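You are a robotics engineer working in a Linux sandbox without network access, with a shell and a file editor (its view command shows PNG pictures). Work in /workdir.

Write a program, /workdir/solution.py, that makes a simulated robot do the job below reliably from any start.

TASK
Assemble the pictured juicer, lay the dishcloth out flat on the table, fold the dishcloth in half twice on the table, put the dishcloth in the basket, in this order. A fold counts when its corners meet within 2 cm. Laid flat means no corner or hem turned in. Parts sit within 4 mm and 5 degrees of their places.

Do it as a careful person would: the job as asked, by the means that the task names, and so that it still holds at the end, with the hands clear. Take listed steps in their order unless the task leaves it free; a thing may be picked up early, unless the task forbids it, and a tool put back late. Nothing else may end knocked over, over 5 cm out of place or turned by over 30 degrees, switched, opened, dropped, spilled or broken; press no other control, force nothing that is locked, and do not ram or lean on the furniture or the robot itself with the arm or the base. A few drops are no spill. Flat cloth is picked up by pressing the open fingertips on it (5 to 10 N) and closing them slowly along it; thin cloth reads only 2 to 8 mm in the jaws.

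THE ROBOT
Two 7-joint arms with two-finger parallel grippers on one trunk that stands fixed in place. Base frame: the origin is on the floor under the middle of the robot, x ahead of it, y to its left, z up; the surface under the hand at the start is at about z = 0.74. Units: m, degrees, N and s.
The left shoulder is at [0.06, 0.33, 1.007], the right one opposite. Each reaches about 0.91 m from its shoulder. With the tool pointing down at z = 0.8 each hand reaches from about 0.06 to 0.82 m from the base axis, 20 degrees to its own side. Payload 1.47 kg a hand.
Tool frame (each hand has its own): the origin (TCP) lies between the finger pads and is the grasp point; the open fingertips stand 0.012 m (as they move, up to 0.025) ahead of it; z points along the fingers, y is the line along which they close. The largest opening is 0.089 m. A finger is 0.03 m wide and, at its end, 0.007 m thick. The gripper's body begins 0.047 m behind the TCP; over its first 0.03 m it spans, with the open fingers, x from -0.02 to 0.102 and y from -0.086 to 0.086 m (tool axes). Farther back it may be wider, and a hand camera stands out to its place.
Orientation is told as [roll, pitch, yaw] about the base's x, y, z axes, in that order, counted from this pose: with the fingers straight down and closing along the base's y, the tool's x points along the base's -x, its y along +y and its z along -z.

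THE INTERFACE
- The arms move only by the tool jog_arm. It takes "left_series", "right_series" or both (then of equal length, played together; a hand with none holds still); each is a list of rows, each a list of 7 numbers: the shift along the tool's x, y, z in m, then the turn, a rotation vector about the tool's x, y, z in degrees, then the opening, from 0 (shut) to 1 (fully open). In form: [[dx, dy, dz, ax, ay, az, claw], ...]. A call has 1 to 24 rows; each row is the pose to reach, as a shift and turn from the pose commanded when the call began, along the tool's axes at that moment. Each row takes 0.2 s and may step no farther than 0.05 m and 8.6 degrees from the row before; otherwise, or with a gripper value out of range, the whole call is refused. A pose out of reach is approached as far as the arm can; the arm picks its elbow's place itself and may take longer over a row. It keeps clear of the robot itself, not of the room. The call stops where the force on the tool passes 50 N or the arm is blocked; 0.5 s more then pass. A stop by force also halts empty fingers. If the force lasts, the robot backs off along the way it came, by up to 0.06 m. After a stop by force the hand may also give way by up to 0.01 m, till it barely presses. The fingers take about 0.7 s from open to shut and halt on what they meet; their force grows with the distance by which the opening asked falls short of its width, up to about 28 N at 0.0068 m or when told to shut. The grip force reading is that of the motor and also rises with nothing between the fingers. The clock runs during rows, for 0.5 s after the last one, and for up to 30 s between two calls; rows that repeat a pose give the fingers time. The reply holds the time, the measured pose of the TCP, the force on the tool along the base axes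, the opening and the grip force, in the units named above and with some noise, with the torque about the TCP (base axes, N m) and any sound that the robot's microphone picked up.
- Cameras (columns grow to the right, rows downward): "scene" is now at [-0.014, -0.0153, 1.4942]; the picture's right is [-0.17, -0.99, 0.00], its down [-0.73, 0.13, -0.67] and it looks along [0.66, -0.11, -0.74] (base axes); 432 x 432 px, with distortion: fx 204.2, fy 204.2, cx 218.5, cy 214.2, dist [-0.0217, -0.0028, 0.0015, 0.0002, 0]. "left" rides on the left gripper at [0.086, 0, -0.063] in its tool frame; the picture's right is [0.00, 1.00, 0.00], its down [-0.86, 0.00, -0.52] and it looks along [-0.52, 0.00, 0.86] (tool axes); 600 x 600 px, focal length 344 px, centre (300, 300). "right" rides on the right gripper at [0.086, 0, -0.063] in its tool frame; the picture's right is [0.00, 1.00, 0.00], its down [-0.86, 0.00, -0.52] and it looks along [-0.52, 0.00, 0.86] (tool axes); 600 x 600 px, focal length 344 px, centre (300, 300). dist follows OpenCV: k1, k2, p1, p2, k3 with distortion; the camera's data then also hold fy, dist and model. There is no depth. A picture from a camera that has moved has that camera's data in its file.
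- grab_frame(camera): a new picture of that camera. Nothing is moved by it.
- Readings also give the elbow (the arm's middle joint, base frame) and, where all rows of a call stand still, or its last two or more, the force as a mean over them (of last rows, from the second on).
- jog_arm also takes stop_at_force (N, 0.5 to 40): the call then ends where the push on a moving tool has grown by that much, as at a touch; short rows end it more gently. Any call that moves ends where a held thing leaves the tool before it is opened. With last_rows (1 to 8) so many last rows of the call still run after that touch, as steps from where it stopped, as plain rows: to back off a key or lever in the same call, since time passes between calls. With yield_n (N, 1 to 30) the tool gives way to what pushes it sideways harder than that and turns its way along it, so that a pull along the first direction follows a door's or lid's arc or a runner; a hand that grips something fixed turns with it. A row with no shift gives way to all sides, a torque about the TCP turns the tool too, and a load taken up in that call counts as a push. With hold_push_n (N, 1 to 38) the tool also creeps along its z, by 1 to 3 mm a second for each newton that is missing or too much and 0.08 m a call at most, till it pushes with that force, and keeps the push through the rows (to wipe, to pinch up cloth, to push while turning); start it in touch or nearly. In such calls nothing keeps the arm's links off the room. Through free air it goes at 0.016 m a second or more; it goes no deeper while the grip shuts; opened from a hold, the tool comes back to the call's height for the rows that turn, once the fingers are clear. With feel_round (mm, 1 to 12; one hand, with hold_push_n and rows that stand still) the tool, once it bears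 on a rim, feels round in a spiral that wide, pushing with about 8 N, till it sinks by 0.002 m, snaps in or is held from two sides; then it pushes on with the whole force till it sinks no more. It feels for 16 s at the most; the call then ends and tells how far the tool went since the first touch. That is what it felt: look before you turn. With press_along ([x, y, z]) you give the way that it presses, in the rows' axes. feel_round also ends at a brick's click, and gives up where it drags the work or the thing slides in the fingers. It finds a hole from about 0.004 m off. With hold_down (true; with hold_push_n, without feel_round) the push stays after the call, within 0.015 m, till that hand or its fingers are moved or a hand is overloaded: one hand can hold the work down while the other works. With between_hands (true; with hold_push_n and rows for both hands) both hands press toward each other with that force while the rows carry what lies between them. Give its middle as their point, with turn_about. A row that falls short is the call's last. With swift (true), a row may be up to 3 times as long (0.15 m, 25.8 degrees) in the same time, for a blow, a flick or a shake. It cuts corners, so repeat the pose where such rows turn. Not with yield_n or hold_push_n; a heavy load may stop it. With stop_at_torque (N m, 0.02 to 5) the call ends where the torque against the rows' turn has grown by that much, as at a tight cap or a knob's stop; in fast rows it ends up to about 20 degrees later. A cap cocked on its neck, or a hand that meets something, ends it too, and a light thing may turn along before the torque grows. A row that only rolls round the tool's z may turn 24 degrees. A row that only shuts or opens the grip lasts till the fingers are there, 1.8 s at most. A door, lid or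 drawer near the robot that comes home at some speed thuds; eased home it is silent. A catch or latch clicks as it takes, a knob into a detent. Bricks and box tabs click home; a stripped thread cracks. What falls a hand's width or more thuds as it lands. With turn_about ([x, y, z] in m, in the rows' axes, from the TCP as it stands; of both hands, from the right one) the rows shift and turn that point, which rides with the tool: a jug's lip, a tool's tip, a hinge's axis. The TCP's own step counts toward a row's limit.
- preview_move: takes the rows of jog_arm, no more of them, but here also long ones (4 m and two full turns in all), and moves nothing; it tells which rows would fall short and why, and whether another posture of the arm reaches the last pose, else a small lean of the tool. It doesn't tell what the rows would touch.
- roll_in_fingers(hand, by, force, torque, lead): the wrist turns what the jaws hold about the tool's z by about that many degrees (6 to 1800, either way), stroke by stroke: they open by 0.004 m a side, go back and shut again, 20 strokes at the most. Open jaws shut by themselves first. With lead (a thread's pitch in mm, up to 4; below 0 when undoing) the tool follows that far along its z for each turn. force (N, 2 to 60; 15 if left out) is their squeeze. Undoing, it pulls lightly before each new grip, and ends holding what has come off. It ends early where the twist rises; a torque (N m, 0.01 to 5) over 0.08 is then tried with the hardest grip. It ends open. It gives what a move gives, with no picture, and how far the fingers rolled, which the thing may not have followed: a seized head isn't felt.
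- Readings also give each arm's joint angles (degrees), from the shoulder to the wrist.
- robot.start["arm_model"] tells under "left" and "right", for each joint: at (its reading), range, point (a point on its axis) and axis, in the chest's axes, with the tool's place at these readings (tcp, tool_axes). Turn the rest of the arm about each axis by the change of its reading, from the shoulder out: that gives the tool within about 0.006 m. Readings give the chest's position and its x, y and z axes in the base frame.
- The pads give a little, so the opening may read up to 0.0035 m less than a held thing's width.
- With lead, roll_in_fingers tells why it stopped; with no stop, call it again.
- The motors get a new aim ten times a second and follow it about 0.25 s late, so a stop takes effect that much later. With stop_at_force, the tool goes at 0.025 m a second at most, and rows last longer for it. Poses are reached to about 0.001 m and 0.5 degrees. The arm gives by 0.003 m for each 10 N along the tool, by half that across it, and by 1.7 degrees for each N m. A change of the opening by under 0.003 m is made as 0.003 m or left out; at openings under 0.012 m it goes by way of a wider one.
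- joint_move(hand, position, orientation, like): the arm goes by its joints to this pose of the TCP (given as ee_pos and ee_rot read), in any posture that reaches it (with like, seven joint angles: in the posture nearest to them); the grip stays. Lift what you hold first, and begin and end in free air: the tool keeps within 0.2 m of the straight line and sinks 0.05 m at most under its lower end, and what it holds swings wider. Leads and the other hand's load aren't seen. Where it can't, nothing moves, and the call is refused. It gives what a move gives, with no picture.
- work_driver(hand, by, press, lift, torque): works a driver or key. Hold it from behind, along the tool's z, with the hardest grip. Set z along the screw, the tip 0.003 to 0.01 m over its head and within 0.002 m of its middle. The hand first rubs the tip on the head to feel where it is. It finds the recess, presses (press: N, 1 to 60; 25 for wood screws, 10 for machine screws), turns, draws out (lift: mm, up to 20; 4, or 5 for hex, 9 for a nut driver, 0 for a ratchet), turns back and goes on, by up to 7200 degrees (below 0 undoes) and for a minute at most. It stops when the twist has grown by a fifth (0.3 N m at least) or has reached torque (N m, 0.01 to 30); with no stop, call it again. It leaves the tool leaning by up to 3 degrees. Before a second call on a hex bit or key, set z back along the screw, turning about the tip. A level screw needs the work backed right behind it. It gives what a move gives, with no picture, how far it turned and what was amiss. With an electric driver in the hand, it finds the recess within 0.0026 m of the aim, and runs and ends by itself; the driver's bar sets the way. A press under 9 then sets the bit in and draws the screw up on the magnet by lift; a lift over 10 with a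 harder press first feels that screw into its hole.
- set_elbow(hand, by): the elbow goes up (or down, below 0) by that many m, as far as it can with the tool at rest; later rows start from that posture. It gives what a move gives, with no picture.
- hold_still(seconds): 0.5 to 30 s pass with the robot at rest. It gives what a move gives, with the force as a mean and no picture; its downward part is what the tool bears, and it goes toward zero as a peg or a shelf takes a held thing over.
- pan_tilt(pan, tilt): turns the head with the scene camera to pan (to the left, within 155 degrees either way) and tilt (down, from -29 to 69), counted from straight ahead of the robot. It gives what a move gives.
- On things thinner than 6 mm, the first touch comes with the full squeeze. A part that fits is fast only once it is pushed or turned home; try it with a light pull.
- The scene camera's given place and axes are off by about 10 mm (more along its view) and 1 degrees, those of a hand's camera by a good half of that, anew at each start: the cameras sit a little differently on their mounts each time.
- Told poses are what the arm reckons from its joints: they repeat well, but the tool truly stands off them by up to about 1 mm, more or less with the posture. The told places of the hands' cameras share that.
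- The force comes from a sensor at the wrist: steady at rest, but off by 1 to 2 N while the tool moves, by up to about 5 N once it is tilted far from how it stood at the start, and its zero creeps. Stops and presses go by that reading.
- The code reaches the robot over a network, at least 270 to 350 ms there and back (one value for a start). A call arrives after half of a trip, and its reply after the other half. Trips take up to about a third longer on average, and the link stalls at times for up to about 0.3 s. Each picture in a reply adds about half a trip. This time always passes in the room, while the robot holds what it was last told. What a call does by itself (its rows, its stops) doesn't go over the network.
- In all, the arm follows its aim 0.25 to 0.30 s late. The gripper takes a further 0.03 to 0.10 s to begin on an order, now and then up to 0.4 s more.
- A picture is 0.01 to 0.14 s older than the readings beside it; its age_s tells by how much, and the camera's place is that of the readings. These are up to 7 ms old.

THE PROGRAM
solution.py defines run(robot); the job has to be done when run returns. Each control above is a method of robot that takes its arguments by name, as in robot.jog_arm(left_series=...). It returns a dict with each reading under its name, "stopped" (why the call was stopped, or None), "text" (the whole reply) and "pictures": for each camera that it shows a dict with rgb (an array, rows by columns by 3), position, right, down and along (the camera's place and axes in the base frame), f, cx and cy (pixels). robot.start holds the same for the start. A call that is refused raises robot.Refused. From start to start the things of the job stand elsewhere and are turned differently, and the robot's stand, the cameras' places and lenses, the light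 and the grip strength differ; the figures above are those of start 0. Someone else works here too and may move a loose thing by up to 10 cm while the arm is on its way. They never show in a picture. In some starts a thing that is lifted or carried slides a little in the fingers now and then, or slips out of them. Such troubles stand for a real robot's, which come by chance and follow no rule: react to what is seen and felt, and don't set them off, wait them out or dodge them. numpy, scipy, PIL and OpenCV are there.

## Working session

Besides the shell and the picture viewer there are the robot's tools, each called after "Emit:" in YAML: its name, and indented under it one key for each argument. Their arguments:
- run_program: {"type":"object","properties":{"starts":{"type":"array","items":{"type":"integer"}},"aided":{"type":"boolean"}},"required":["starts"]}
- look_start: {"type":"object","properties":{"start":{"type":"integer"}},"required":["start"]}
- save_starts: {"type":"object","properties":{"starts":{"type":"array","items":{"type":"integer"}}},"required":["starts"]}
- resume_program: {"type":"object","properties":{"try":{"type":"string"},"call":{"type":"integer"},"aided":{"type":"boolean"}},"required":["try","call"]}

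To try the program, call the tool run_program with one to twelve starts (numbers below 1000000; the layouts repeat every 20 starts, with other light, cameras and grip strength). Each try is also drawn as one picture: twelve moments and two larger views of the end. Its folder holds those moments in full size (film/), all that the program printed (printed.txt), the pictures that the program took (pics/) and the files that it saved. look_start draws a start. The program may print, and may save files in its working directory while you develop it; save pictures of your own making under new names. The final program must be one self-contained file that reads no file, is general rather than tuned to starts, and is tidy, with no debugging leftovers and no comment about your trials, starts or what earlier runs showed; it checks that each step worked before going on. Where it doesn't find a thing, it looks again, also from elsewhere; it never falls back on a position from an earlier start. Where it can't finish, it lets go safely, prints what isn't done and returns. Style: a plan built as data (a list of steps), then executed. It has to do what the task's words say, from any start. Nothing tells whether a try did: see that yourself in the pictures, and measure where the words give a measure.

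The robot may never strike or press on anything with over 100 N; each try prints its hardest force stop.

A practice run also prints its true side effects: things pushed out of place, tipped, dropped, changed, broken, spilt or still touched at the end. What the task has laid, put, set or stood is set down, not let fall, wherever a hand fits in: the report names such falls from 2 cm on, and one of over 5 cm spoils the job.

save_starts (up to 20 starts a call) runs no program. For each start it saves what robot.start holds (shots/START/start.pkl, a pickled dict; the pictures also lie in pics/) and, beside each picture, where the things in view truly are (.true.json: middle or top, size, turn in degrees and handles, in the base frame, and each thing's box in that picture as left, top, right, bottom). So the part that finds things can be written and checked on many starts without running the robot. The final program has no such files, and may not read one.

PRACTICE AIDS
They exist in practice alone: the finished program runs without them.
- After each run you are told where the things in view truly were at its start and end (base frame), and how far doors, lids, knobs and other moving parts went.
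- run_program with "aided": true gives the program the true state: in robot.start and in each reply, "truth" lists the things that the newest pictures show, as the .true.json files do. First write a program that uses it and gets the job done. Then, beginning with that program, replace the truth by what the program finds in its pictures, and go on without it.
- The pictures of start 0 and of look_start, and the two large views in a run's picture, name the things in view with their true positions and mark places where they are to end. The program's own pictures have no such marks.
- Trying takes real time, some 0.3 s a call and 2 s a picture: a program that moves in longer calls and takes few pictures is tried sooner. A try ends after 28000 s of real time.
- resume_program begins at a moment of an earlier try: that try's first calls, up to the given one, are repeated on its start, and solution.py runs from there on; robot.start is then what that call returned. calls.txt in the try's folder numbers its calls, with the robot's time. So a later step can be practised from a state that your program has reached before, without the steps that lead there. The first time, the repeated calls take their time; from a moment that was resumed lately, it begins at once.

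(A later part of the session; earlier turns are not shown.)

```bash
cd /workdir; cat src/e_cloth.py
```

```text
# ---------------------------------------------------------------- handling the cloth

PINCH_OPENING = 0.042
PINCH_FORCE = 8
PINCH_PITCHES = (0, 6, -6, 12, -12, 18, -18)
PINCH_DEPTHS = (-0.005, 0.002)
CORNER_INSETS = (0.011, 0.024, 0.04, 0.055)
FLAP = PINCH_OPENING + PINCH_DEPTHS[0]
JUICER_SHAPE = ((0.095, TABLE + 0.11), (0.068, TABLE + 0.15), (0.03, TABLE + 0.18))
HANG_HEIGHT = TABLE + 0.39
TRAILS = {"left": ((0.15, -0.27), (0.15, -0.03)), "right": ((0.15, -0.43), (0.15, -0.03))}
RIDGE_INSET = 0.016
RIDGE_RISE = ((-0.03, 0.056), (-0.06, 0.104), (-0.09, 0.136), (-0.12, 0.147))
RIDGE_FALL = ((-0.075, 0.13), (-0.035, 0.102), (-0.005, 0.065), (0.015, 0.025), (0.025, 0.008))
SLIDE_OPENING = 0.05
SLIDE_INSET = 0.095
BESIDE_BASE = -0.53
OVERHANG = 0.036
SCOOP_LEAN = 45
SCOOP_PATH = ((-0.07, 0.03), (-0.07, -0.048), (-0.009, -0.048), (-0.007, 0.0))


class Slip(Trouble):
    """The cloth has left a hand."""


@dataclass(frozen=True)
class Pinch:
    """The open hand's pose on the cloth, and how it shifts as the fingers shut."""
    tool: np.ndarray
    draw: np.ndarray


def hem_pinch(hem, inward, yaw, depth, pitch):
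    """A pinch that draws the outer finger in from `depth` inside a hem, at a yaw near the given one."""
    yaw += wrap(bearing(across(inward)) - yaw, 180)
    tool = tips_at(hem + (depth + PINCH_OPENING / 2) * inward, TABLE + FINGER_WIDTH / 2 * abs(toward(pitch)[1]),
                   yaw, pitch * toward(yaw) + 2 * inward, PINCH_OPENING)
    return Pinch(tool, PINCH_OPENING / 2 * inward)


def tips_of(tool, opening=0.0):
    """A tool's pose, moved to the middle between its fingertips."""
    return tool + np.r_[tip_ahead(opening) * axes_of(tool)[:, 2], 0, 0, 0]


def laying_curve(drop, room, power=1.4):
    """How far back and how high a hand passes so that hanging cloth comes to lie behind it.

    What `room` there is beyond the cloth's `drop` goes into drawing it along, first and last.
    """
    angles, last = np.linspace(0, math.pi / 2, 15), np.clip((room - drop) / 2, 0, 0.025)
    run = min(room, drop)
    curve = np.c_[last + run * (1 - np.sin(angles) ** (2 / power)), (drop - 0.02) * np.cos(angles) ** (2 / power)]
    return np.vstack([(room, curve[0, 1]), curve, (0, 0)])


class Cloth:
    """The dishcloth, its basket, and both hands' work on them."""

    def __init__(self, body, juicer):
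        self.body, self.juicer = body, juicer
        self.outline = self.basket = self.edge = None
        self.pinches, self.tried = {}, []

    # Looking

    def search(self):
        """Find the cloth, the basket and the table's edge from high above."""
        self.body.park("left")
        views = survey(self.body, "right", CLOTH_SURVEY)
        self.basket = find_basket(views, (0.75, -0.3), (0.22, 0.25))
        self.edge = table_edge(views)
        self.outline = Outline(views, (0.45, -0.3), step=0.002)

    def views_of(self, xy, *stations):
        """Pictures by the right hand from stations (shift, slant), with the left hand out of the way."""
        if self.body.aim["left"][1] < 0.3:
            self.body.park("left")
        tools = [viewpoint(np.r_[xy + shift, TABLE], 0.46, 180, slant) for shift, slant in stations]
        return self.body.survey("right", map(self.body.arms["right"].nearest, tools))

    def look(self):
        """Measure the cloth's outline from two sides; look farther afield if it is not to be seen."""
        for _ in range(3):
            views = self.views_of(self.outline.centre, ((-0.1, -0.08), 15), ((-0.1, 0.08), 31))
            try:
                self.outline = Outline(views, self.outline.centre)
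            except Trouble:
                self.search()
                continue
            log("look", SPY.outline(self.outline))
            if self.outline.whole:
                return self.outline
        raise Trouble("the dishcloth is not to be seen as a whole")

    def basket_views(self):
        return self.views_of(self.basket.centre, ((0, -0.08), -10), ((0, 0.08), -15))

    def corner_below(self, hand, corner):
        """A corner as the hovering hand sees it, or None if it is no longer about there."""
        try:
            seen = Outline([self.body.look(hand)], corner.place, half=0.1).same_as(corner)
        except Trouble:
            return None
        log("below", hand, corner.place, seen and (seen.place, round(seen.quality, 2)), SPY.cloth())
        return seen

    # Pinching

    def clearance(self, tool, opening):
        """The hand's distance from the juicer and the basket."""
        points = hand_points(tool, opening)
        radial = np.linalg.norm(points[:, :2] - self.juicer.seen[STAND].foot[:2], axis=1)
        gaps = [np.maximum(radial - radius, points[:, 2] - top) for radius, top in JUICER_SHAPE]
        gaps.append(np.maximum(self.basket.distance(points[:, :2]), points[:, 2] - BASKET_RIM - 0.005))
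        return float(np.min(gaps))

    def plan_corner(self, hand, corner, yaw, depth=PINCH_DEPTHS[0]):
        """A pinch with room and reach on that side of a corner which runs along the yaw, or None."""
        arm = self.body.arms[hand]
        hem, side = sorted((corner.onward, corner.backward), key=lambda way: -abs(way @ toward(yaw)))
        inward = across(hem) * np.sign(across(hem) @ side)
        for deeper, inset, pitch in itertools.product((0, 0.01, 0.02), CORNER_INSETS, PINCH_PITCHES):
            pinch = hem_pinch(corner.place + inset * hem, inward, yaw, depth + deeper, pitch)
            if (not arm.strain(pinch.tool) and not arm.strain(shifted(pinch.tool, z=0.08))
                    and self.clearance(pinch.tool, PINCH_OPENING) > 0.004 and self.body.reaches(hand, pinch.tool)):
                return pinch
        return None

    def hover(self, hand, tool, opening=PINCH_OPENING, elbow_out=0.0):
        body, level = self.body, self.juicer.level()
        if elbow_out:
            body.swing(hand, body.arms[hand].nearest(at_height(tool, level + 0.05)), elbow_out)
        body.travel(hand, shifted(tool, z=0.08), level, opening)

    def pinch(self, pinches):
        """Press the open fingertips on the cloth and shut them slowly; tell whether they all hold it."""
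        body, shares = self.body, np.r_[np.zeros(7), np.linspace(0, 1, 12)]
        self.pinches.update(pinches)
        body.follow({hand: [shifted(pinch.tool, z=0.04), shifted(pinch.tool, z=0.012)]
                     for hand, pinch in pinches.items()}, step=0.02)
        body.follow({hand: [np.r_[shifted(body.aim[hand], share * pinch.draw), (1 - share) * PINCH_OPENING]
                            for share in shares] for hand, pinch in pinches.items()},
                    wait=2, hold_push_n=PINCH_FORCE, press_along=(-UP @ axes_of(body.aim[min(pinches)])).tolist())
        for _ in range(2):
            if not body.follow({hand: [np.r_[shifted(pinch.tool, pinch.draw, 0.012), 0]]
                                for hand, pinch in pinches.items()}, wait=1):
                break
        log("pinched", [(hand, body.width(hand)) for hand in pinches], SPY.cloth())
        if all(map(self.holds, pinches)):
            return True
        body.follow({hand: [np.r_[body.aim[hand], PINCH_OPENING]] for hand in pinches}, wait=3)
        body.follow({hand: [shifted(pinch.tool, z=0.08)] for hand, pinch in pinches.items()})
        return False

    def holds(self, hand):
        return self.body.opening[hand] == 0 and 0.0007 < self.body.width(hand) < 0.02

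    def take_corner(self, hand, corner, yaw, elbow_out=0.0):
        """Look at a corner from close by and pinch it."""
        pinch, seen = self.plan_corner(hand, corner, yaw), corner
        if pinch:
            self.hover(hand, pinch.tool, elbow_out=elbow_out)
        for depth in PINCH_DEPTHS:
            seen = pinch and self.corner_below(hand, seen)
            pinch = seen and self.plan_corner(hand, seen, yaw, depth)
            if pinch and self.pinch({hand: pinch}):
                return
        raise Trouble(f"the {hand} hand has not got hold of the dishcloth")

    # Carrying

    def tips(self, hand):
        return tips_of(self.body.aim[hand])

    def holding_pose(self, hand, tips):
        return self.body.arms[hand].leaning(tips[:2], tips[2], tips[5], tips[3:5])

    def carry(self, ways, **options):
        """Lead the fingertips that hold the cloth through poses."""
        self.body.follow({hand: [self.holding_pose(hand, tips) for tips in way] for hand, way in ways.items()},
                         **options)
        if not all(map(self.holds, ways)) or "left the tool" in str(self.body.reading["stopped"]):
            raise Slip("the dishcloth has slipped from a hand")

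    def hem_ways(self, span, direction, middles):
        """Both hands' ways as they hold a hem that runs in a direction; one behind the other, they lean apart."""
        ways = {"left": [], "right": []}
        for *middle, z in middles:
            apart = ramp(direction, -90, -20) * ramp(z, TABLE + 0.06, TABLE + 0.28)
            near, far = (middle + side * span / 2 * toward(direction) for side in (-1, 1))
            ways["left"].append(pose(near, z, direction + 180, (0, -60 * apart * ramp(-near[1], 0.02, 0.35))))
            ways["right"].append(pose(far, z, direction + 180, (15 * apart, 30 * apart)))
        return ways

    def smooth_out(self, outwards):
        """Let go by pressing on the table and pushing the hem outward with the leading finger."""
        body, shares = self.body, np.r_[np.zeros(4), np.linspace(0, 1, 12)]
        body.follow({hand: [np.r_[shifted(body.aim[hand], opening / 2 * way), opening]
                            for opening in shares * PINCH_OPENING] for hand, way in outwards.items()},
                    wait=1, hold_push_n=4)
        body.follow({hand: [shifted(body.aim[hand], z=0.06)] for hand in outwards}, step=0.015)
        log("released", SPY.cloth())

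    def let_go(self, ways, opening, stroke=0.0):
        """Open with the trailing finger still, so that what was held tips over, and stroke that flat."""
        body = self.body
        body.follow({hand: [np.r_[shifted(body.aim[hand], shift * way), opening]
                            for shift in (opening / 2, opening / 2 + stroke)] for hand, way in ways.items()}, step=0.004)
        body.follow({hand: [shifted(body.aim[hand], z=0.06)] for hand in ways}, step=0.02)
        log("released", SPY.cloth())

    def outward(self, hand):
        """Where the side of the hand is that was outside the hem as it pinched."""
        pinch = self.pinches[hand]
        return -toward(bearing(pinch.draw) + self.body.aim[hand][5] - pinch.tool[5])

    def put_down(self):
        """Trail what the hands still hold onto the table, and let go of it."""
        body, holding = self.body, list(filter(self.holds, HANDS))
        for hand in HANDS:
            if hand not in holding:
                body.grip(hand, max(body.opening[hand], PINCH_OPENING))
                body.park(hand)
        if len(holding) == 1 and self.tips(*holding)[2] > TABLE + 0.1:
            self.trail(*holding)
        for hand in holding:
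            self.lead(hand, pose(self.tips(hand), TABLE + 0.008, body.aim[hand][5]))
        for hand in holding:
            body.grip(hand, PINCH_OPENING)
            body.move(hand, shifted(body.aim[hand], z=0.06), step=0.02)
        log("released", SPY.cloth())

    def lead(self, hand, *way):
        """Lead one hand's fingertips through poses, or as near to them as it gets."""
        self.body.move(hand, *(self.body.arms[hand].nearest(self.holding_pose(hand, tips)) for tips in way), step=0.03)

    def trail(self, hand):
        """Draw the cloth that hangs from one hand out on the table."""
        start, end = (self.place() + shift for shift in TRAILS[hand])
        yaw, way = self.body.aim[hand][5], unit(end - start)
        self.lead(hand, *(pose(end - back * way, TABLE + 0.008 + up, yaw)
                          for back, up in laying_curve(0.4, length(end - start))))

    # Spreading

    def place(self):
        """The near left corner of the place where the cloth is to lie."""
        return np.array([self.edge + 0.022, min(self.juicer.seen[STAND].foot[1] - 0.125, -0.1)])

    def sides(self):
        """Pairs of spots that may share a hem, each with its merit."""
        corners = self.outline.corners
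        for (count, first), (other, second) in itertools.permutations(enumerate(corners), 2):
            way = unit(second.place - first.place)
            facing = ramp(min(first.onward @ way, -second.backward @ way), 0.3, 0.8)
            yield first, second, facing * (1.0 if (other - count) % len(corners) == 1 else 0.5)
        for corner, sense in itertools.product(corners, (1, -1)):
            for spot in self.outline.hem_from(corner, sense):
                yield corner, spot, 0.35 * ramp(length(spot.place - corner.place), 0.05, 0.3)

    def best_side(self):
        """The two spots that most surely share a hem and that the hands can take, the left hand's first.

        The far long hem is preferred: laid down at the near side, it is turned over and can be stroked flat.
        """
        choices = []
        for *pair, merit in self.sides():
            left, right = sorted(pair, key=lambda spot: spot.place @ toward(-45))
            places, apart = np.r_[left.place, right.place], length(left.place - right.place)
            merit *= left.quality * right.quality * ramp(apart, 0.14, 0.2) * ramp(apart, 0.45, 0.41)
            if apart > 0.33 and (self.outline.centre - left.place) @ across(right.place - left.place) < 0:
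                merit *= 3
            choices.append((merit * 0.5 ** sum(length(places - each) < 0.06 for each in self.tried), left, right))
        for merit, left, right in sorted(choices, key=lambda choice: -choice[0]):
            yaw = bearing(right.place - left.place) + 180
            if merit > 0.004 and self.plan_corner("left", left, yaw) and self.plan_corner("right", right, yaw):
                log("side", round(merit, 3), left.place, left.sense, right.place, right.sense)
                self.tried.append(np.r_[left.place, right.place])
                return left, right
        return None

    def span(self):
        return length(self.tips("right")[:3] - self.tips("left")[:3])

    def tension(self):
        """How hard the hem pulls the hands together."""
        self.body.reading = self.body.robot.hold_still(seconds=0.5)
        return (self.body.force("left") - self.body.force("right")) @ unit(
            self.tips("right")[:3] - self.tips("left")[:3]) / 2

    def hang(self, direction):
        """Lift the cloth by both hands and draw its hem taut; tell how far apart they are."""
        middle, span = np.r_[self.place() + (0.17, -0.12), HANG_HEIGHT], min(self.span() - 0.01, 0.3)
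        self.carry({hand: [at_height(self.tips(hand), TABLE + 0.1), *way]
                    for hand, way in self.hem_ways(span, direction, [middle]).items()}, step=0.03, wait=3)
        slack = self.tension()
        log("hung", span, slack, SPY.cloth())
        for _ in range(5):
            self.carry(self.hem_ways(0.42, direction, [middle]), stop_at_force=3, step=0.01)
            pull = self.tension() - slack
            log("stretched", self.span(), pull, SPY.cloth())
            if pull > 1 or self.span() > 0.41:
                break
        return self.span() - pull / 600 - 0.002

    def shake_out(self, left, right):
        """Take the cloth by two spots of a hem, let it hang and lay it down again."""
        direction = bearing(right.place - left.place)
        self.take_corner("right", right, direction + 180, elbow_out=0.18)
        self.carry({"right": [pose(self.tips("right"), TABLE + 0.03, self.tips("right")[5], (0, 30))]})
        self.take_corner("left", left, direction + 180)
        span = self.hang(np.clip(direction, -90, -20))
        direction, way, (long, wide) = ((0, toward(90), CLOTH_SIZE) if span < 0.31
                                        else (-90, toward(180), CLOTH_SIZE[::-1]))
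        end = np.r_[self.place() + wide / 2 * toward(direction) - FLAP * way, TABLE + 0.008]
        for room in np.arange(long + 0.05, long - 0.15, -0.01):
            middles = [end + np.r_[-back * way, up] for back, up in laying_curve(long - FLAP, room)]
            ways = self.hem_ways(span, direction, [middles[0] + 0.04 * UP, *middles])
            if not self.body.arms["left"].strain(self.holding_pose("left", ways["left"][0])):
                break
        self.carry({hand: way[:1] for hand, way in ways.items()}, step=0.03, wait=4)
        log("over", room, SPY.cloth())
        self.carry({hand: way[1:] for hand, way in ways.items()}, step=0.045)
        log("laid", SPY.cloth())
        if direction and self.outward("right") @ way < 0:
            self.let_go(dict.fromkeys(HANDS, way), PINCH_OPENING, FLAP + 0.016)
        else:
            self.smooth_out(dict.fromkeys(HANDS, way))

    def draw_out(self):
        """Lift the cloth with the right hand, by a corner if one can be had, and trail it onto the table."""
        for corner in sorted(self.outline.corners, key=lambda corner: -corner.quality):
            yaw = 180 + wrap(bearing(corner.onward), 180)
            if self.plan_corner("right", corner, yaw):
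                log("draw", corner.place)
                self.take_corner("right", corner, yaw)
                self.carry({"right": [at_height(self.tips("right"), HANG_HEIGHT)]}, step=0.03)
                return self.put_down()
        raise Trouble("no corner of the dishcloth can be taken")

    def spread(self):
        """Shake the cloth out until it is seen to lie flat."""
        self.look()
        for _ in range(14):
            side = self.best_side()
            try:
                self.shake_out(*side) if side else self.draw_out()
            except Trouble:
                log("SLIP", sys.exc_info()[1])
                self.put_down()
            outline = self.look()
            if outline.is_rectangle(CLOTH_SIZE, 0.014, 0.01) and min(corner.quality for corner in outline.quad) > 0.4:
                return
        raise Trouble("the dishcloth does not lie flat")

    # Folding

    def fold_lengthwise(self):
        """Pinch up the middle line with both hands, let the halves hang and lay them down together."""
        left, right = self.outline.ends(toward(-90))
        along = unit(right - left)
        away, yaw = across(along), bearing(-along)
        spots = {"right": right - RIDGE_INSET * along, "left": left + RIDGE_INSET * along}
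        pinches = {hand: Pinch(tips_at(spot, TABLE, yaw, opening=PINCH_OPENING), np.zeros(2))
                   for hand, spot in spots.items()}
        for hand, pinch in pinches.items():
            if self.clearance(pinch.tool, PINCH_OPENING) < 0.004:
                raise Trouble("there is no room beside the dishcloth")
            self.hover(hand, pinch.tool)
            if not self.outline.shows_in(self.body.look(hand)):
                raise Trouble("the dishcloth has moved")
        if not self.pinch(pinches):
            raise Trouble("the hands have not got hold of the dishcloth")
        for path, step, wait in ((RIDGE_RISE, 0.02, 5), (RIDGE_FALL, 0.0495, 1)):
            self.carry({hand: [pose(spot + out * away, TABLE + up, yaw) for out, up in path]
                        for hand, spot in spots.items()}, step=step, wait=wait)
            log("ridge", SPY.cloth())
        self.let_go(dict.fromkeys(HANDS, away), 0.03, 0.03)
        if not self.look().is_rectangle(CLOTH_SIZE / (1, 2), (0.016, 0.014), (0.012, 0.008)):
            raise Trouble("the corners of the first fold do not meet")

    def slide(self, end, way, goal, goal_way):
        """Press on the folded cloth behind an end that points some way, and lead that end to a goal."""
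        body, path = self.body, []
        start, stop = end - SLIDE_INSET * way, goal - SLIDE_INSET * goal_way
        twist = wrap(bearing(goal_way) - bearing(way))
        tool = tips_at(start, TABLE + 0.004, 90 - twist, opening=SLIDE_OPENING)
        self.hover("right", tool, SLIDE_OPENING)
        if not self.outline.shows_in(body.look("right")):
            raise Trouble("the dishcloth has moved")
        body.move("right", shifted(tool, z=0.008), step=0.02)
        body.move("right", body.aim["right"], wait=9, hold_push_n=4)
        for share in np.linspace(0, 1, 9)[1:]:
            place = start + share * (stop - start)
            rim = place + (self.outline.points - start) @ turn(-share * twist * UP)[:2, :2]
            back = sum(self.basket.distance(rim - (each, 0)).min() < 0.003 for each in np.arange(10) * 0.003) * 0.003
            path.append(body.aim["right"] + pose(place - start - (back, 0), 0, share * twist))
        body.move("right", *path, step=0.012, hold_push_n=4)
        body.move("right", shifted(body.aim["right"], z=0.06))
        log("slid", SPY.cloth())

    def jut_out(self):
        """Turn the strip until its right end juts over the table's edge beside the base; tell where its ends are."""
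        tail, head = self.outline.ends(toward(-90))
        long, goal = length(head - tail), np.array([self.edge - OVERHANG, BESIDE_BASE])
        self.slide(head, unit(head - tail), goal - (0.012, 0), toward(180))
        self.outline.centre = goal + (long / 2, 0.03)
        for attempt in range(3):
            far_right, far_left = (corner.place for corner in self.look().quad[2:])
            if attempt and self.outline.is_rectangle((CLOTH_SIZE[1] / 2, long), (0.016, 0.035), 0.012):
                tail, head = self.outline.ends(toward(180))
                head = tail + long * unit(head - tail)
                log("jut", tail, head, goal, long)
                if abs(head[0] - goal[0]) < 0.01 and abs(head[1] - goal[1]) < 0.02:
                    return tail, head
            self.slide((far_left + far_right) / 2, across(unit(far_right - far_left)), goal + (long, 0), toward(0))
        raise Trouble("the dishcloth does not lie straight at the table's edge")

    def scoop(self, tail, head):
        """Take the end that juts out between the fingers, from below and above; tell how deep they hold it."""
        body, inward = self.body, unit(tail - head)
        brink = head + inward * (self.edge - head[0]) / inward[0]

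        def jaws(low, opening):
            onward, up = low + opening / 2 * toward(SCOOP_LEAN)
            return np.r_[tips_at(brink + onward * inward, TABLE + up, bearing(inward) + 90, SCOOP_LEAN * inward,
                                 opening), opening]

        way = [jaws(low, 0.085) for low in SCOOP_PATH]
        body.travel("right", way[0][:6], TABLE + 0.16, 0.085)
        if body.move("right", *way[1:], step=0.012):
            body.move("right", *way[1::-1], step=0.012)
            raise Trouble("the right hand is held up at the table's edge")
        body.move("right", *(jaws(SCOOP_PATH[-1], opening) for opening in np.linspace(0.085, 0, 10)), wait=3)
        log("scooped", body.width("right"), SPY.cloth())
        SPY.snap()
        if not self.holds("right"):
            raise Trouble("the right hand has not got hold of the dishcloth")
        return length(brink - head) + SCOOP_PATH[-1][0]

    def fold_across(self):
        """Take one end at the table's edge and lay it over onto the other."""
        tail, head = self.jut_out()
        depth, inward = self.scoop(tail, head), unit(tail - head)
        start = self.tips("right")
        end = pose(tail - (depth + 0.004) * inward, TABLE + 0.01, start[5], -15 * inward)
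        self.carry({"right": [shifted(start + share * (end - start), z=0.12 * math.sin(share * math.pi) ** 0.8)
                              for share in (1 - np.cos(np.linspace(0, 3.14, 15)[1:])) / 2]}, step=0.02, wait=1)
        log("over", SPY.cloth())
        SPY.snap()
        self.let_go({"right": inward}, PINCH_OPENING)
        SPY.snap()
        self.outline.centre = (3 * tail + head) / 4
        if not self.look().is_rectangle(CLOTH_SIZE[::-1] / 2, (0.014, 0.016), (0.014, 0.008)):
            raise Trouble("the corners of the second fold do not meet")

    # Stowing

    def basket_way(self, depth):
        """Poses that lay the hanging cloth along the basket, pitched no more than the reach needs."""
        drop, arm = CLOTH_SIZE[0] / 2 - depth, self.body.arms["right"]
        for pitch, sense in itertools.product(range(0, 42, 3), (1, -1)):
            lengthwise, way = (sense * toward(self.basket.yaw + sense * angle) for angle in (0, pitch))
            end = self.basket.centre + (drop - CLOTH_SIZE[0] / 4 - 0.004) * lengthwise - (pitch / 2000, 0)
            hang = drop * toward(pitch)[0] + CLOTH_SIZE[1] / 4 * toward(pitch)[1]
            poses = [pose(end - back * way, BASKET_FLOOR + 0.012 + up, bearing(sense * way) + 270,
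                          pitch * sense * across(way)) for back, up in laying_curve(hang + 0.02, hang - 0.01)]
            poses[:1] = [shifted(poses[0], -0.06 * way, up) for up in (0.06, 0.01)]
            if not any(arm.strain(tips_at(tips, tips[2], tips[5], tips[3:5])) for tips in poses):
                break
        log("basket way", pitch, sense)
        return poses, way

    def stow(self):
        """Take the folded cloth by its creased end and lay it in the basket, trailing it over the rim."""
        self.basket = find_basket(self.basket_views(), self.basket.centre, 0.13)
        (tail, head), goal = self.outline.ends(toward(180)), np.array([self.edge - OVERHANG, BESIDE_BASE])
        self.slide(head, unit(head - tail), goal, toward(180))
        laying, way = self.basket_way(self.scoop(goal + toward(0), goal))
        start, rise = self.tips("right"), laying[0][2] - TABLE
        lifting = [pose(start[:2] + (back, 0), start[2] + up, start[5], start[3:5] * (1 - up / rise))
                   for back, up in laying_curve(rise, 0.13)[::-1]]
        self.carry({"right": [*lifting, laying[0]]}, step=0.02, wait=3)
        log("over", SPY.cloth())
        SPY.snap()
        self.carry({"right": laying[1:]}, step=0.03)
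        SPY.snap()
        self.let_go({"right": way}, 0.03, 0.01)
        SPY.snap()
        views = self.basket_views()
        self.basket, self.outline = find_basket(views, self.basket.centre, 0.05), Outline(views, self.basket.centre)
        log("look", SPY.outline(self.outline))
        log("stowed", self.basket.distance(self.outline.points).max())
        if self.basket.distance(self.outline.points).max() > 0.01:
            raise Trouble("the dishcloth is not in the basket")
```

```bash
cd /workdir; cat src/a_base.py
```

```text
"""Assemble the juicer, spread the dishcloth, fold it twice and lay it in the basket.

Lengths are in metres and angles in degrees, in the base frame.  A tool pose is the
vector [x, y, z, lean_x, lean_y, yaw]: the fingers point down, turned by yaw, and then
lean toward the level direction (lean_x, lean_y) by that vector's length.
"""
import itertools
import math
from dataclasses import dataclass, replace
from functools import cached_property, partial
from typing import Callable

import cv2
import numpy as np
from scipy.ndimage import gaussian_filter1d
from scipy.optimize import least_squares, minimize
from scipy.spatial.transform import Rotation

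TABLE = 0.74
HIGH = 1.12
FULL_OPENING = 0.0888
FINGER_WIDTH = 0.03
HANDS = ("left", "right")
UP = np.array([0.0, 0.0, 1.0])
FINGERS_DOWN = np.diag([-1.0, 1.0, -1.0])
CAMERA_PLACE = np.array([0.086, 0.0, -0.063])
CAMERA_PITCH = 31.1
CAMERA_AXES = np.array([[0, -0.856, -0.517], [1, 0, 0], [0, -0.517, 0.856]])
WRIST_REACH = (0.16, 0.637)
EXTRA_LEANS = sorted(range(-45, 64, 3), key=abs)


class Trouble(Exception):
    """A step has not worked."""


# ---------------------------------------------------------------- geometry

def length(vector):
    return float(np.linalg.norm(vector))


def unit(vector):
    return np.asarray(vector, float) / (length(vector) + 1e-12)


def toward(angle):
    return np.array([math.cos(math.radians(angle)), math.sin(math.radians(angle))])


def bearing(vector):
    return math.degrees(math.atan2(vector[1], vector[0]))


def across(vector):
    """A level vector turned to the left by a right angle."""
    return np.array([-vector[1], vector[0]])


def wrap(angle, span=360.0):
    return (angle + span / 2) % span - span / 2


def turn(vector):
    return Rotation.from_rotvec(np.radians(vector)).as_matrix()


def pose(xy, z, yaw, lean=(0.0, 0.0)):
    return np.array([xy[0], xy[1], z, lean[0], lean[1], yaw], float)


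def shifted(start, xy=(0.0, 0.0), z=0.0):
    return start + pose(xy, z, 0.0)


def at_height(start, z):
    return shifted(start, z=z - start[2])


def axes_of(tool):
    """The tool's x, y and z as columns."""
    return turn([tool[4], -tool[3], 0.0]) @ turn(UP * tool[5]) @ FINGERS_DOWN


def pose_of(position, axes):
    lean = unit(axes[:2, 2]) * math.degrees(math.acos(np.clip(-axes[2, 2], -1, 1)))
    upright = turn([-lean[1], lean[0], 0.0]) @ axes
    return pose(position, position[2], bearing(-upright[:, 0]), lean)


def tip_ahead(opening):
    """How far the fingertips stand ahead of the tool's origin."""
    return float(np.interp(opening, [0, 0.036, 0.058, 0.075, FULL_OPENING],
                           [0.0257, 0.025, 0.0215, 0.017, 0.012]))


def finger_points(opening):
    """Points on the outside of each finger, in the tool's axes."""
    return np.array([[(x * FINGER_WIDTH / 2, side * (opening / 2 + thick), tip_ahead(opening) - back)
                      for x in (-1, 0, 1)
                      for back, thick in ((0, 0), (0, 0.007), (0.02, 0.012), (0.04, 0.024), (0.059, 0.042),
                                          (0.059, 0))] for side in (-1, 1)])


def tips_at(xy, z, yaw, lean=(0.0, 0.0), opening=0.0):
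    """The tool pose that puts the middle between the fingertips at this place."""
    tool = pose(xy, z, yaw, lean)
    tool[:3] -= tip_ahead(opening) * axes_of(tool)[:, 2]
    return tool


def viewpoint(target, distance, yaw, slant=0.0):
    """The tool pose whose camera looks at a point, this far slanted from the vertical."""
    tool = pose(target, target[2], yaw, toward(yaw) * (slant - CAMERA_PITCH))
    tool[:3] -= axes_of(tool) @ (CAMERA_PLACE + distance * CAMERA_AXES[:, 2])
    return tool


# ---------------------------------------------------------------- pictures

def ramp(value, low, high):
    return np.clip((value - low) / (high - low), 0, 1)


class View:
    """A picture, with its camera's place corrected by the fitted mount."""

    def __init__(self, picture, mount=np.zeros(6), cast=(0.0, 0.0), opening=FULL_OPENING):
        told = np.column_stack([picture["right"], picture["down"], picture["along"]])
        self.place = picture["position"] + told @ mount[:3]
        self.axes = told @ turn(mount[3:])
        self.focal = np.array([picture["f"], picture.get("fy", picture["f"])])
        self.centre = np.array([picture["cx"], picture["cy"]]) - 0.5
        self.rgb = np.ascontiguousarray(picture["rgb"])
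        self.cast = cast
        self.fingers = picture["position"] + (finger_points(opening) - CAMERA_PLACE) @ CAMERA_AXES @ told.T
        if picture.get("dist") is not None:
            lens = np.diag([*self.focal, 1.0])
            lens[:2, 2] = self.centre
            self.rgb = cv2.undistort(self.rgb, lens, np.array(picture["dist"], float))

    def pixels(self, points):
        seen = (points - self.place) @ self.axes
        return seen[..., :2] / np.maximum(seen[..., 2:], 1e-3) * self.focal + self.centre

    def rays(self, pixels):
        flat = (np.asarray(pixels, float) - self.centre) / self.focal
        return np.concatenate([flat, np.ones_like(flat[..., :1])], -1) @ self.axes.T

    def sample(self, image, points):
        """The values of an image of this view where the points appear, zero outside."""
        pixels = self.pixels(points).astype(np.float32)
        values = cv2.remap(image, pixels.reshape(-1, *pixels.shape[-2:]), None, cv2.INTER_LINEAR)
        return values.reshape(pixels.shape[:-1] + image.shape[2:])

    @cached_property
    def light(self):
        return np.log(cv2.GaussianBlur(self.rgb.astype(np.float32), (0, 0), 0.8) + 6)

    @cached_property
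    def edges(self):
        return edge_field(self.light, 0.04)

    @cached_property
    def unhidden(self):
        """One where the room shows, zero on the fingers and the gripper's body."""
        hidden = np.zeros(self.rgb.shape[:2], np.float32)
        hidden[-50:] = 1
        for finger in self.pixels(self.fingers).astype(np.int32):
            cv2.fillConvexPoly(hidden, cv2.convexHull(finger), 1)
        return 1 - cv2.dilate(hidden, np.ones((25, 25)))

    @cached_property
    def tint(self):
        """Red over green and green over blue, as logarithms, without the colour cast."""
        red, green, blue = cv2.split(self.light)
        return red - green - self.cast[0], green - blue - self.cast[1]

    @cached_property
    def colours(self):
        """For each colour, how surely each pixel has it."""
        warm, gold = self.tint
        lit = ramp(self.light.max(2), 3.3, 3.7)
        ranges = {
            "green": ramp(warm, 0.05, -0.08) * ramp(gold, 0.2, 0.35),
            "yellow": ramp(warm, 0.0, 0.08) * ramp(gold - 1.43 * warm, 0.25, 0.5),
            "orange": ramp(warm, 0.5, 0.62) * ramp(gold - 0.5 * warm, -0.1, 0.05),
            "red": ramp(warm - gold, 0.1, 0.34),
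            "wicker": ramp(gold - warm, 0.2, 0.36) * ramp(warm, 0.12, 0.22),
            "pale": ramp(np.hypot(warm - 0.08, gold - 0.14), 0.3, 0.2),
            "wood": ramp(np.hypot(warm - 0.4, gold - 0.57), 0.3, 0.2),
        }
        return {name: (share * lit).astype(np.float32) for name, share in ranges.items()}


def edge_field(light, faint):
    """Cosine and sine of twice the edges' normal angle, weighted by their distinctness."""
    gx = cv2.Sobel(light, cv2.CV_32F, 1, 0, scale=0.125)
    gy = cv2.Sobel(light, cv2.CV_32F, 0, 1, scale=0.125)
    xx, yy, xy = (gx * gx).sum(2), (gy * gy).sum(2), (gx * gy).sum(2)
    size = np.sqrt(xx + yy) + 1e-6
    return np.dstack([xx - yy, 2 * xy]) / (size * (size + faint))[..., None]


def colour_cast(pictures):
    """How far the camera shifts the tint of the wooden top."""
    tints = np.concatenate([np.dstack(View(picture).tint)[:360:4, ::4].reshape(-1, 2) for picture in pictures])
    wood = tints[(tints[:, 0] > 0.18) & (tints[:, 0] < 0.6) & (tints[:, 1] > 0.32)]
    return tuple(float(shift) for shift in np.median(wood, 0) - (0.42, 0.6))


def fit_mount(pictures):
    """The shift and turn of a hand's camera that make the rays of common features meet."""
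    views = [View(picture) for picture in pictures]
    sift, features = cv2.SIFT_create(nfeatures=1500, contrastThreshold=0.02), []
    for view in views:
        grey = cv2.cvtColor(view.rgb, cv2.COLOR_RGB2GRAY)
        lit = cv2.erode((cv2.blur(grey, (5, 5)) > 30).astype(np.uint8), np.ones((9, 9), np.uint8))
        keys, marks = sift.detectAndCompute(grey, lit)
        if len(keys) > 10:
            rays = view.rays(np.array([key.pt for key in keys]) - 0.25) @ view.axes
            features.append((view, rays, np.sqrt(marks / marks.sum(1, keepdims=True))))
    pairs = [((a[0].place, b[0].place), (a[0].axes, b[0].axes), (a[1][m.queryIdx], b[1][m.trainIdx]))
             for a, b in itertools.combinations(features, 2)
             for m, second in cv2.BFMatcher().knnMatch(a[2], b[2], k=2)
             if m.distance < 0.8 * second.distance]
    if len(pairs) < 60:
        raise Trouble("the camera shows too little to be calibrated")
    places, axes, rays = (np.array(column) for column in zip(*pairs))

    def meet(mount):
        origin = places + axes @ mount[:3]
        way = np.einsum("npab,npb->npa", axes @ turn(mount[3:]), rays)
        base, normal = origin[:, 1] - origin[:, 0], np.cross(way[:, 0], way[:, 1])
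        size = np.linalg.norm(normal, axis=1) + 1e-9
        depth = (np.cross(base, way[:, 1]) * normal).sum(1) / size ** 2
        return (base * normal).sum(1) / size, origin[:, 0, 2] + depth * way[:, 0, 2], size

    mount, spread = np.zeros(6), np.array([0.005] * 3 + [0.6] * 3)
    for gate in (0.025, 0.008, 0.003, 0.0015):
        miss, height, size = meet(mount)
        good = (abs(miss) < gate) & (height > TABLE - 0.04) & (height < TABLE + 0.3) & (size > 0.05)
        mount = least_squares(lambda m: np.r_[meet(m)[0][good], 0.0005 * m / spread], mount,
                              loss="soft_l1", f_scale=gate / 4, x_scale=spread).x
    return mount


class Map:
    """A level grid of points; rows run along x and columns along y."""

    def __init__(self, centre, half, step):
        self.step = step
        self.origin = np.asarray(centre[:2], float) - half
        counts = np.ceil(2 * np.broadcast_to(half, 2) / step).astype(int) + 1
        self.xy = self.origin + step * np.moveaxis(np.indices(counts), 0, -1)

    def of(self, view, image, z):
        return view.sample(image, np.dstack([self.xy, np.full(self.xy.shape[:2], z)]))

    def peak(self, image):
        return self.xy[np.unravel_index(np.argmax(image), image.shape)]


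# ---------------------------------------------------------------- the robot

class Arm:
    """The kinematics of one arm."""

    def __init__(self, start, hand):
        model = start["arm_model"][hand]
        chest, origin = np.array(start["chest axes"]).T, np.array(start["chest position"])
        self.sign = 1 if hand == "left" else -1
        self.angles = np.array(model["at"], float)
        self.low, self.high = np.array(model["range"], float).T
        self.points = np.array(model["point"]) @ chest.T + origin
        self.hinges = np.array([unit(chest @ axis) for axis in model["axis"]])
        self.tcp = chest @ model["tcp"] + origin
        self.axes = Rotation.from_matrix(chest @ np.array(model["tool_axes"]).T).as_matrix()
        wrist = (self.tcp - self.points[5]) @ self.axes
        self.wrist_back, self.wrist_aside = wrist[2], length(wrist[:2])

    def heading(self, xy):
        return bearing(np.asarray(xy[:2]) - self.points[0, :2])

    def roll(self, tool):
        """How far the wrist is rolled from the middle of its range."""
        return wrap(tool[5] - self.heading(tool) - 180)

    def strain(self, tool):
        """By how much the wrist would be too far from the shoulder, or too near to it."""
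        hand = (tool[:3] - self.points[0]) @ axes_of(tool)
        span = math.hypot(hand[2] - self.wrist_back, length(hand[:2]) - self.wrist_aside)
        return max(span - WRIST_REACH[1], WRIST_REACH[0] - span, 0.0)

    def leaning(self, xy, z, yaw, lean=(0.0, 0.0), opening=0.0):
        """The pose with the fingertips at a place, leaning as much more as the reach needs."""
        outward = toward(self.heading(xy))
        tools = [tips_at(xy, z, yaw, lean + extra * outward, opening) for extra in EXTRA_LEANS]
        return min(tools, key=self.strain)

    def nearest(self, tool):
        """The pose itself, or the nearest one toward the shoulder that does not stretch the arm."""
        inward = -0.01 * toward(self.heading(tool))
        return min((shifted(tool, count * inward) for count in range(20)), key=self.strain)

    def arc(self, start, end):
        """Poses that lead round the shoulder from one pose to another."""
        shoulder, ends = self.points[0, :2], []
        for tool in (start, end):
            ends.append([length(tool[:2] - shoulder), self.heading(tool), *tool[2:5], self.roll(tool)])
        count = 1 + int(abs(ends[1][1] - ends[0][1]) / 25)
        return [pose(shoulder + radius * toward(heading), z, heading + 180 + roll, lean)
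                for radius, heading, z, *lean, roll in np.linspace(*ends, count + 1)[1:]]

    def solve(self, tool, margin=2.0, elbow_out=0.0):
        """Joint angles for a pose with the elbow up and this far outward, or None if out of reach."""
        angles = np.array([-self.sign * self.heading(tool), 10, 0, 110, 0, 60,
                           np.clip(self.sign * self.roll(tool), -165, 165)], float)
        angles += elbow_out * np.array([-300, 200, 350, 0, -200, 0, 0])
        wanted, outward = axes_of(tool), np.r_[toward(self.heading(tool) + 90 * self.sign), 0]
        for count in range(70):
            axes, shift, points, hinges = np.eye(3), np.zeros(3), [], []
            for point, hinge, step in zip(self.points, self.hinges,
                                          turn(self.hinges * (angles - self.angles)[:, None])):
                points.append(axes @ point + shift)
                hinges.append(axes @ hinge)
                axes = axes @ step
                shift = points[-1] - axes @ point
            tcp = axes @ self.tcp + shift
            twist = Rotation.from_matrix(wanted @ (axes @ self.axes).T).as_rotvec()
            miss = np.r_[tool[:3] - tcp, 0.3 * twist]
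            if count > 12 and length(miss) < 5e-4:
                return angles
            jacobian = np.vstack([np.cross(hinges, tcp - np.array(points)).T, 0.3 * np.array(hinges).T])
            inverse = jacobian.T @ np.linalg.inv(jacobian @ jacobian.T + 4e-4 * np.eye(6))
            change = np.degrees(inverse @ miss)
            if count < 40:
                wish = -angles * [0, 0, 0.3, 0, 0.1, 0, 0]
                if elbow_out:
                    sway = np.cross(hinges[:3], points[3] - np.array(points[:3])) @ outward
                    wish = np.r_[1500 * sway * (elbow_out - outward @ (points[3] - points[0])), np.zeros(4)]
                change += (np.eye(7) - inverse @ jacobian) @ wish
            change *= min(1, 17 / (abs(change).max() + 1e-9))
            angles = np.clip(angles + change, self.low + margin, self.high - margin)
        return None


class Body:
    """The robot, moved by poses in the base frame."""

    def __init__(self, robot):
        self.robot, self.reading = robot, robot.start
        self.arms = {hand: Arm(robot.start, hand) for hand in HANDS}
        self.opening = {hand: self.width(hand) for hand in HANDS}
        self.aim = {hand: self.tool(hand) for hand in HANDS}
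        self.cameras = {}

    def tool(self, hand):
        """The measured pose, with its yaw counted along the wrist's range."""
        arm = self.arms[hand]
        axes = Rotation.from_euler("xyz", self.reading[hand + "_ee_rot"], degrees=True).as_matrix()
        tool = pose_of(np.array(self.reading[hand + "_ee_pos"], float), axes @ FINGERS_DOWN)
        rough = arm.heading(tool) + 180 + arm.sign * self.reading[hand + "_joint angles"][6]
        tool[5] = rough + wrap(tool[5] - rough)
        return tool

    def width(self, hand):
        return self.reading[hand + "_grip_width"]

    def force(self, hand):
        return np.array(self.reading.get(hand + "_mean force", self.reading[hand + "_wrist_force"]))

    def heard_click(self):
        return any(sound in str(self.reading.get("heard")) for sound in ("snap", "click"))

    def reaches(self, hand, *tools):
        arm = self.arms[hand]
        return all(abs(arm.roll(tool)) < 165 and arm.solve(tool, 4.0) is not None for tool in tools)

    def rows(self, ways, step):
        """Cut the ways into rows that the hands play together."""
        rows = {hand: [np.r_[self.aim[hand], self.opening[hand]]] for hand in ways}
        for goals in zip(*ways.values()):
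            spans = {}
            for hand, goal in zip(ways, goals):
                arm, last = self.arms[hand], rows[hand][-1]
                span = np.r_[goal, last[6]][:7] - last
                span[5] = wrap(span[5])
                if abs(span[5]) > 20:
                    span[5] = arm.heading(goal) + 180 + arm.roll(goal) - last[5]
                spans[hand] = span
            count = max(math.ceil(max(length(span[:3]) / step, (length(span[3:5]) + abs(span[5])) / 8.4, 1))
                        for span in spans.values())
            for hand, span in spans.items():
                rows[hand] += list(np.linspace(rows[hand][-1], rows[hand][-1] + span, count + 1)[1:])
        return {hand: series[1:] for hand, series in rows.items()}

    def follow(self, ways, step=0.04, wait=0, **options):
        """Lead the hands through equally many poses each; tell whether they were stopped.

        A seventh number in a pose is the opening to reach with it.
        """
        rows = {hand: series + series[-1:] * wait for hand, series in self.rows(ways, step).items()}
        for first in range(0, max(map(len, rows.values())), 24):
            series = {}
            for hand in ways:
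                base, axes = self.aim[hand], axes_of(self.aim[hand])
                series[hand + "_series"] = [
                    [*((row[:3] - base[:3]) @ axes).tolist(),
                     *Rotation.from_matrix(axes.T @ axes_of(row)).as_rotvec(degrees=True).tolist(),
                     float(np.clip(row[6] / FULL_OPENING, 0, 1))] for row in rows[hand][first:first + 24]]
            self.reading = self.robot.jog_arm(**series, **options)
            for hand in ways:
                self.note_end(hand, rows[hand][first:first + 24], options)
            if self.halted():
                break
        return self.halted()

    def halted(self):
        return bool(self.reading["stopped"]) or "out of reach" in self.reading["text"]

    def note_end(self, hand, rows, options=()):
        """Keep track of the commanded pose, which the next call's rows count from."""
        tool, end = self.tool(hand), rows[-1].copy()
        if self.halted():
            way = np.array([np.r_[self.aim[hand], self.opening[hand]], *rows])
            way = np.linspace(way[:-1], way[1:], 50, axis=1).reshape(-1, 7)[::-1]
            end = way[np.argmin(np.linalg.norm((way[:, :6] - tool) * [1, 1, 1, 0.001, 0.001, 0.001], axis=1))]
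        unloaded = tool[:3] - 0.0003 * self.force(hand) * (length(self.force(hand)) > 3)
        if "feel_round" in options:
            end[:3] = unloaded
        elif "hold_push_n" in options:
            along = axes_of(end)[:, 2]
            end[:3] += along * (along @ (unloaded - end[:3]))
        if length(end[:3] - unloaded) > 0.004 or length(end[3:6] - tool[3:]) > 3:
            end[:6] = np.r_[unloaded, tool[3:]]
        self.aim[hand], self.opening[hand] = end[:6], end[6]

    def move(self, hand, *goals, **options):
        return self.follow({hand: goals}, **options)

    def settle(self, hand, goal):
        """Go to a pose in free air and take up what is left of the miss."""
        self.move(hand, goal, wait=1)
        for _ in range(2):
            miss = self.tool(hand)[:3] - goal[:3]
            if length(miss) < 0.0009:
                break
            self.aim[hand][:3] += 0.7 * miss
            self.move(hand, goal, wait=1)

    def grip(self, hand, opening, rows=1):
        openings = np.linspace(self.opening[hand], opening, rows + 1)[1:]
        self.move(hand, *(np.r_[self.aim[hand], each] for each in openings), wait=2)

    def rise(self, hand, z=HIGH):
        tool = self.aim[hand]
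        if tool[2] < z - 0.01:
            self.move(hand, at_height(tool, min(z, tool[2] + 0.05)), self.arms[hand].nearest(at_height(tool, z)))

    def swing(self, hand, goal, elbow_out=0.0):
        """Go by the joints, high above the table, into the posture with the elbow up."""
        self.rise(hand, min(HIGH, goal[2]))
        angles = self.arms[hand].solve(goal, elbow_out=elbow_out)
        if angles is None:
            raise Trouble(f"the {hand} hand cannot reach a pose")
        told = Rotation.from_matrix(axes_of(goal) @ FINGERS_DOWN).as_euler("xyz", degrees=True)
        try:
            self.reading = self.robot.joint_move(hand=hand, position=goal[:3].tolist(),
                                                 orientation=told.tolist(), like=angles.tolist())
        except self.robot.Refused:
            self.move(hand, goal)
        else:
            self.aim[hand] = self.tool(hand)
            self.note_end(hand, [np.r_[goal[:5], self.aim[hand][5] + wrap(goal[5] - self.aim[hand][5]),
                                       self.opening[hand]]])

    def travel(self, hand, goal, level, opening=None):
        """Take a hand to a pose by way of a height that clears what is in between."""
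        arm = self.arms[hand]
        start, end = (arm.nearest(at_height(tool, max(level, tool[2]))) for tool in (self.aim[hand], goal))
        way = [start, start] if self.aim[hand][2] < level - 0.005 else []
        way += arm.arc(start, end)
        way[-1] = np.r_[end, self.opening[hand] if opening is None else opening]
        if self.move(hand, *way, goal):
            self.swing(hand, arm.nearest(at_height(goal, max(goal[2], level + 0.08))))
            if self.move(hand, np.r_[goal, way[-1][6]]):
                raise Trouble(f"the {hand} hand is held up on its way")

    def park(self, hand):
        self.swing(hand, pose((0.3, 0.55 * self.arms[hand].sign), HIGH, 180))

    def picture(self, camera):
        return self.robot.grab_frame(camera=camera)["pictures"][camera]

    def look(self, hand):
        return View(self.picture(hand), *self.cameras[hand], self.width(hand))

    def survey(self, hand, viewpoints):
        """Pictures from several poses; the first survey also calibrates the camera."""
        pictures = []
        for tool in viewpoints:
            self.swing(hand, tool)
            if self.opening[hand] < FULL_OPENING - 0.004:
                self.grip(hand, FULL_OPENING)
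            pictures.append(self.picture(hand))
        if hand not in self.cameras:
            self.cameras[hand] = fit_mount(pictures), colour_cast(pictures)
        return [View(picture, *self.cameras[hand]) for picture in pictures]
```

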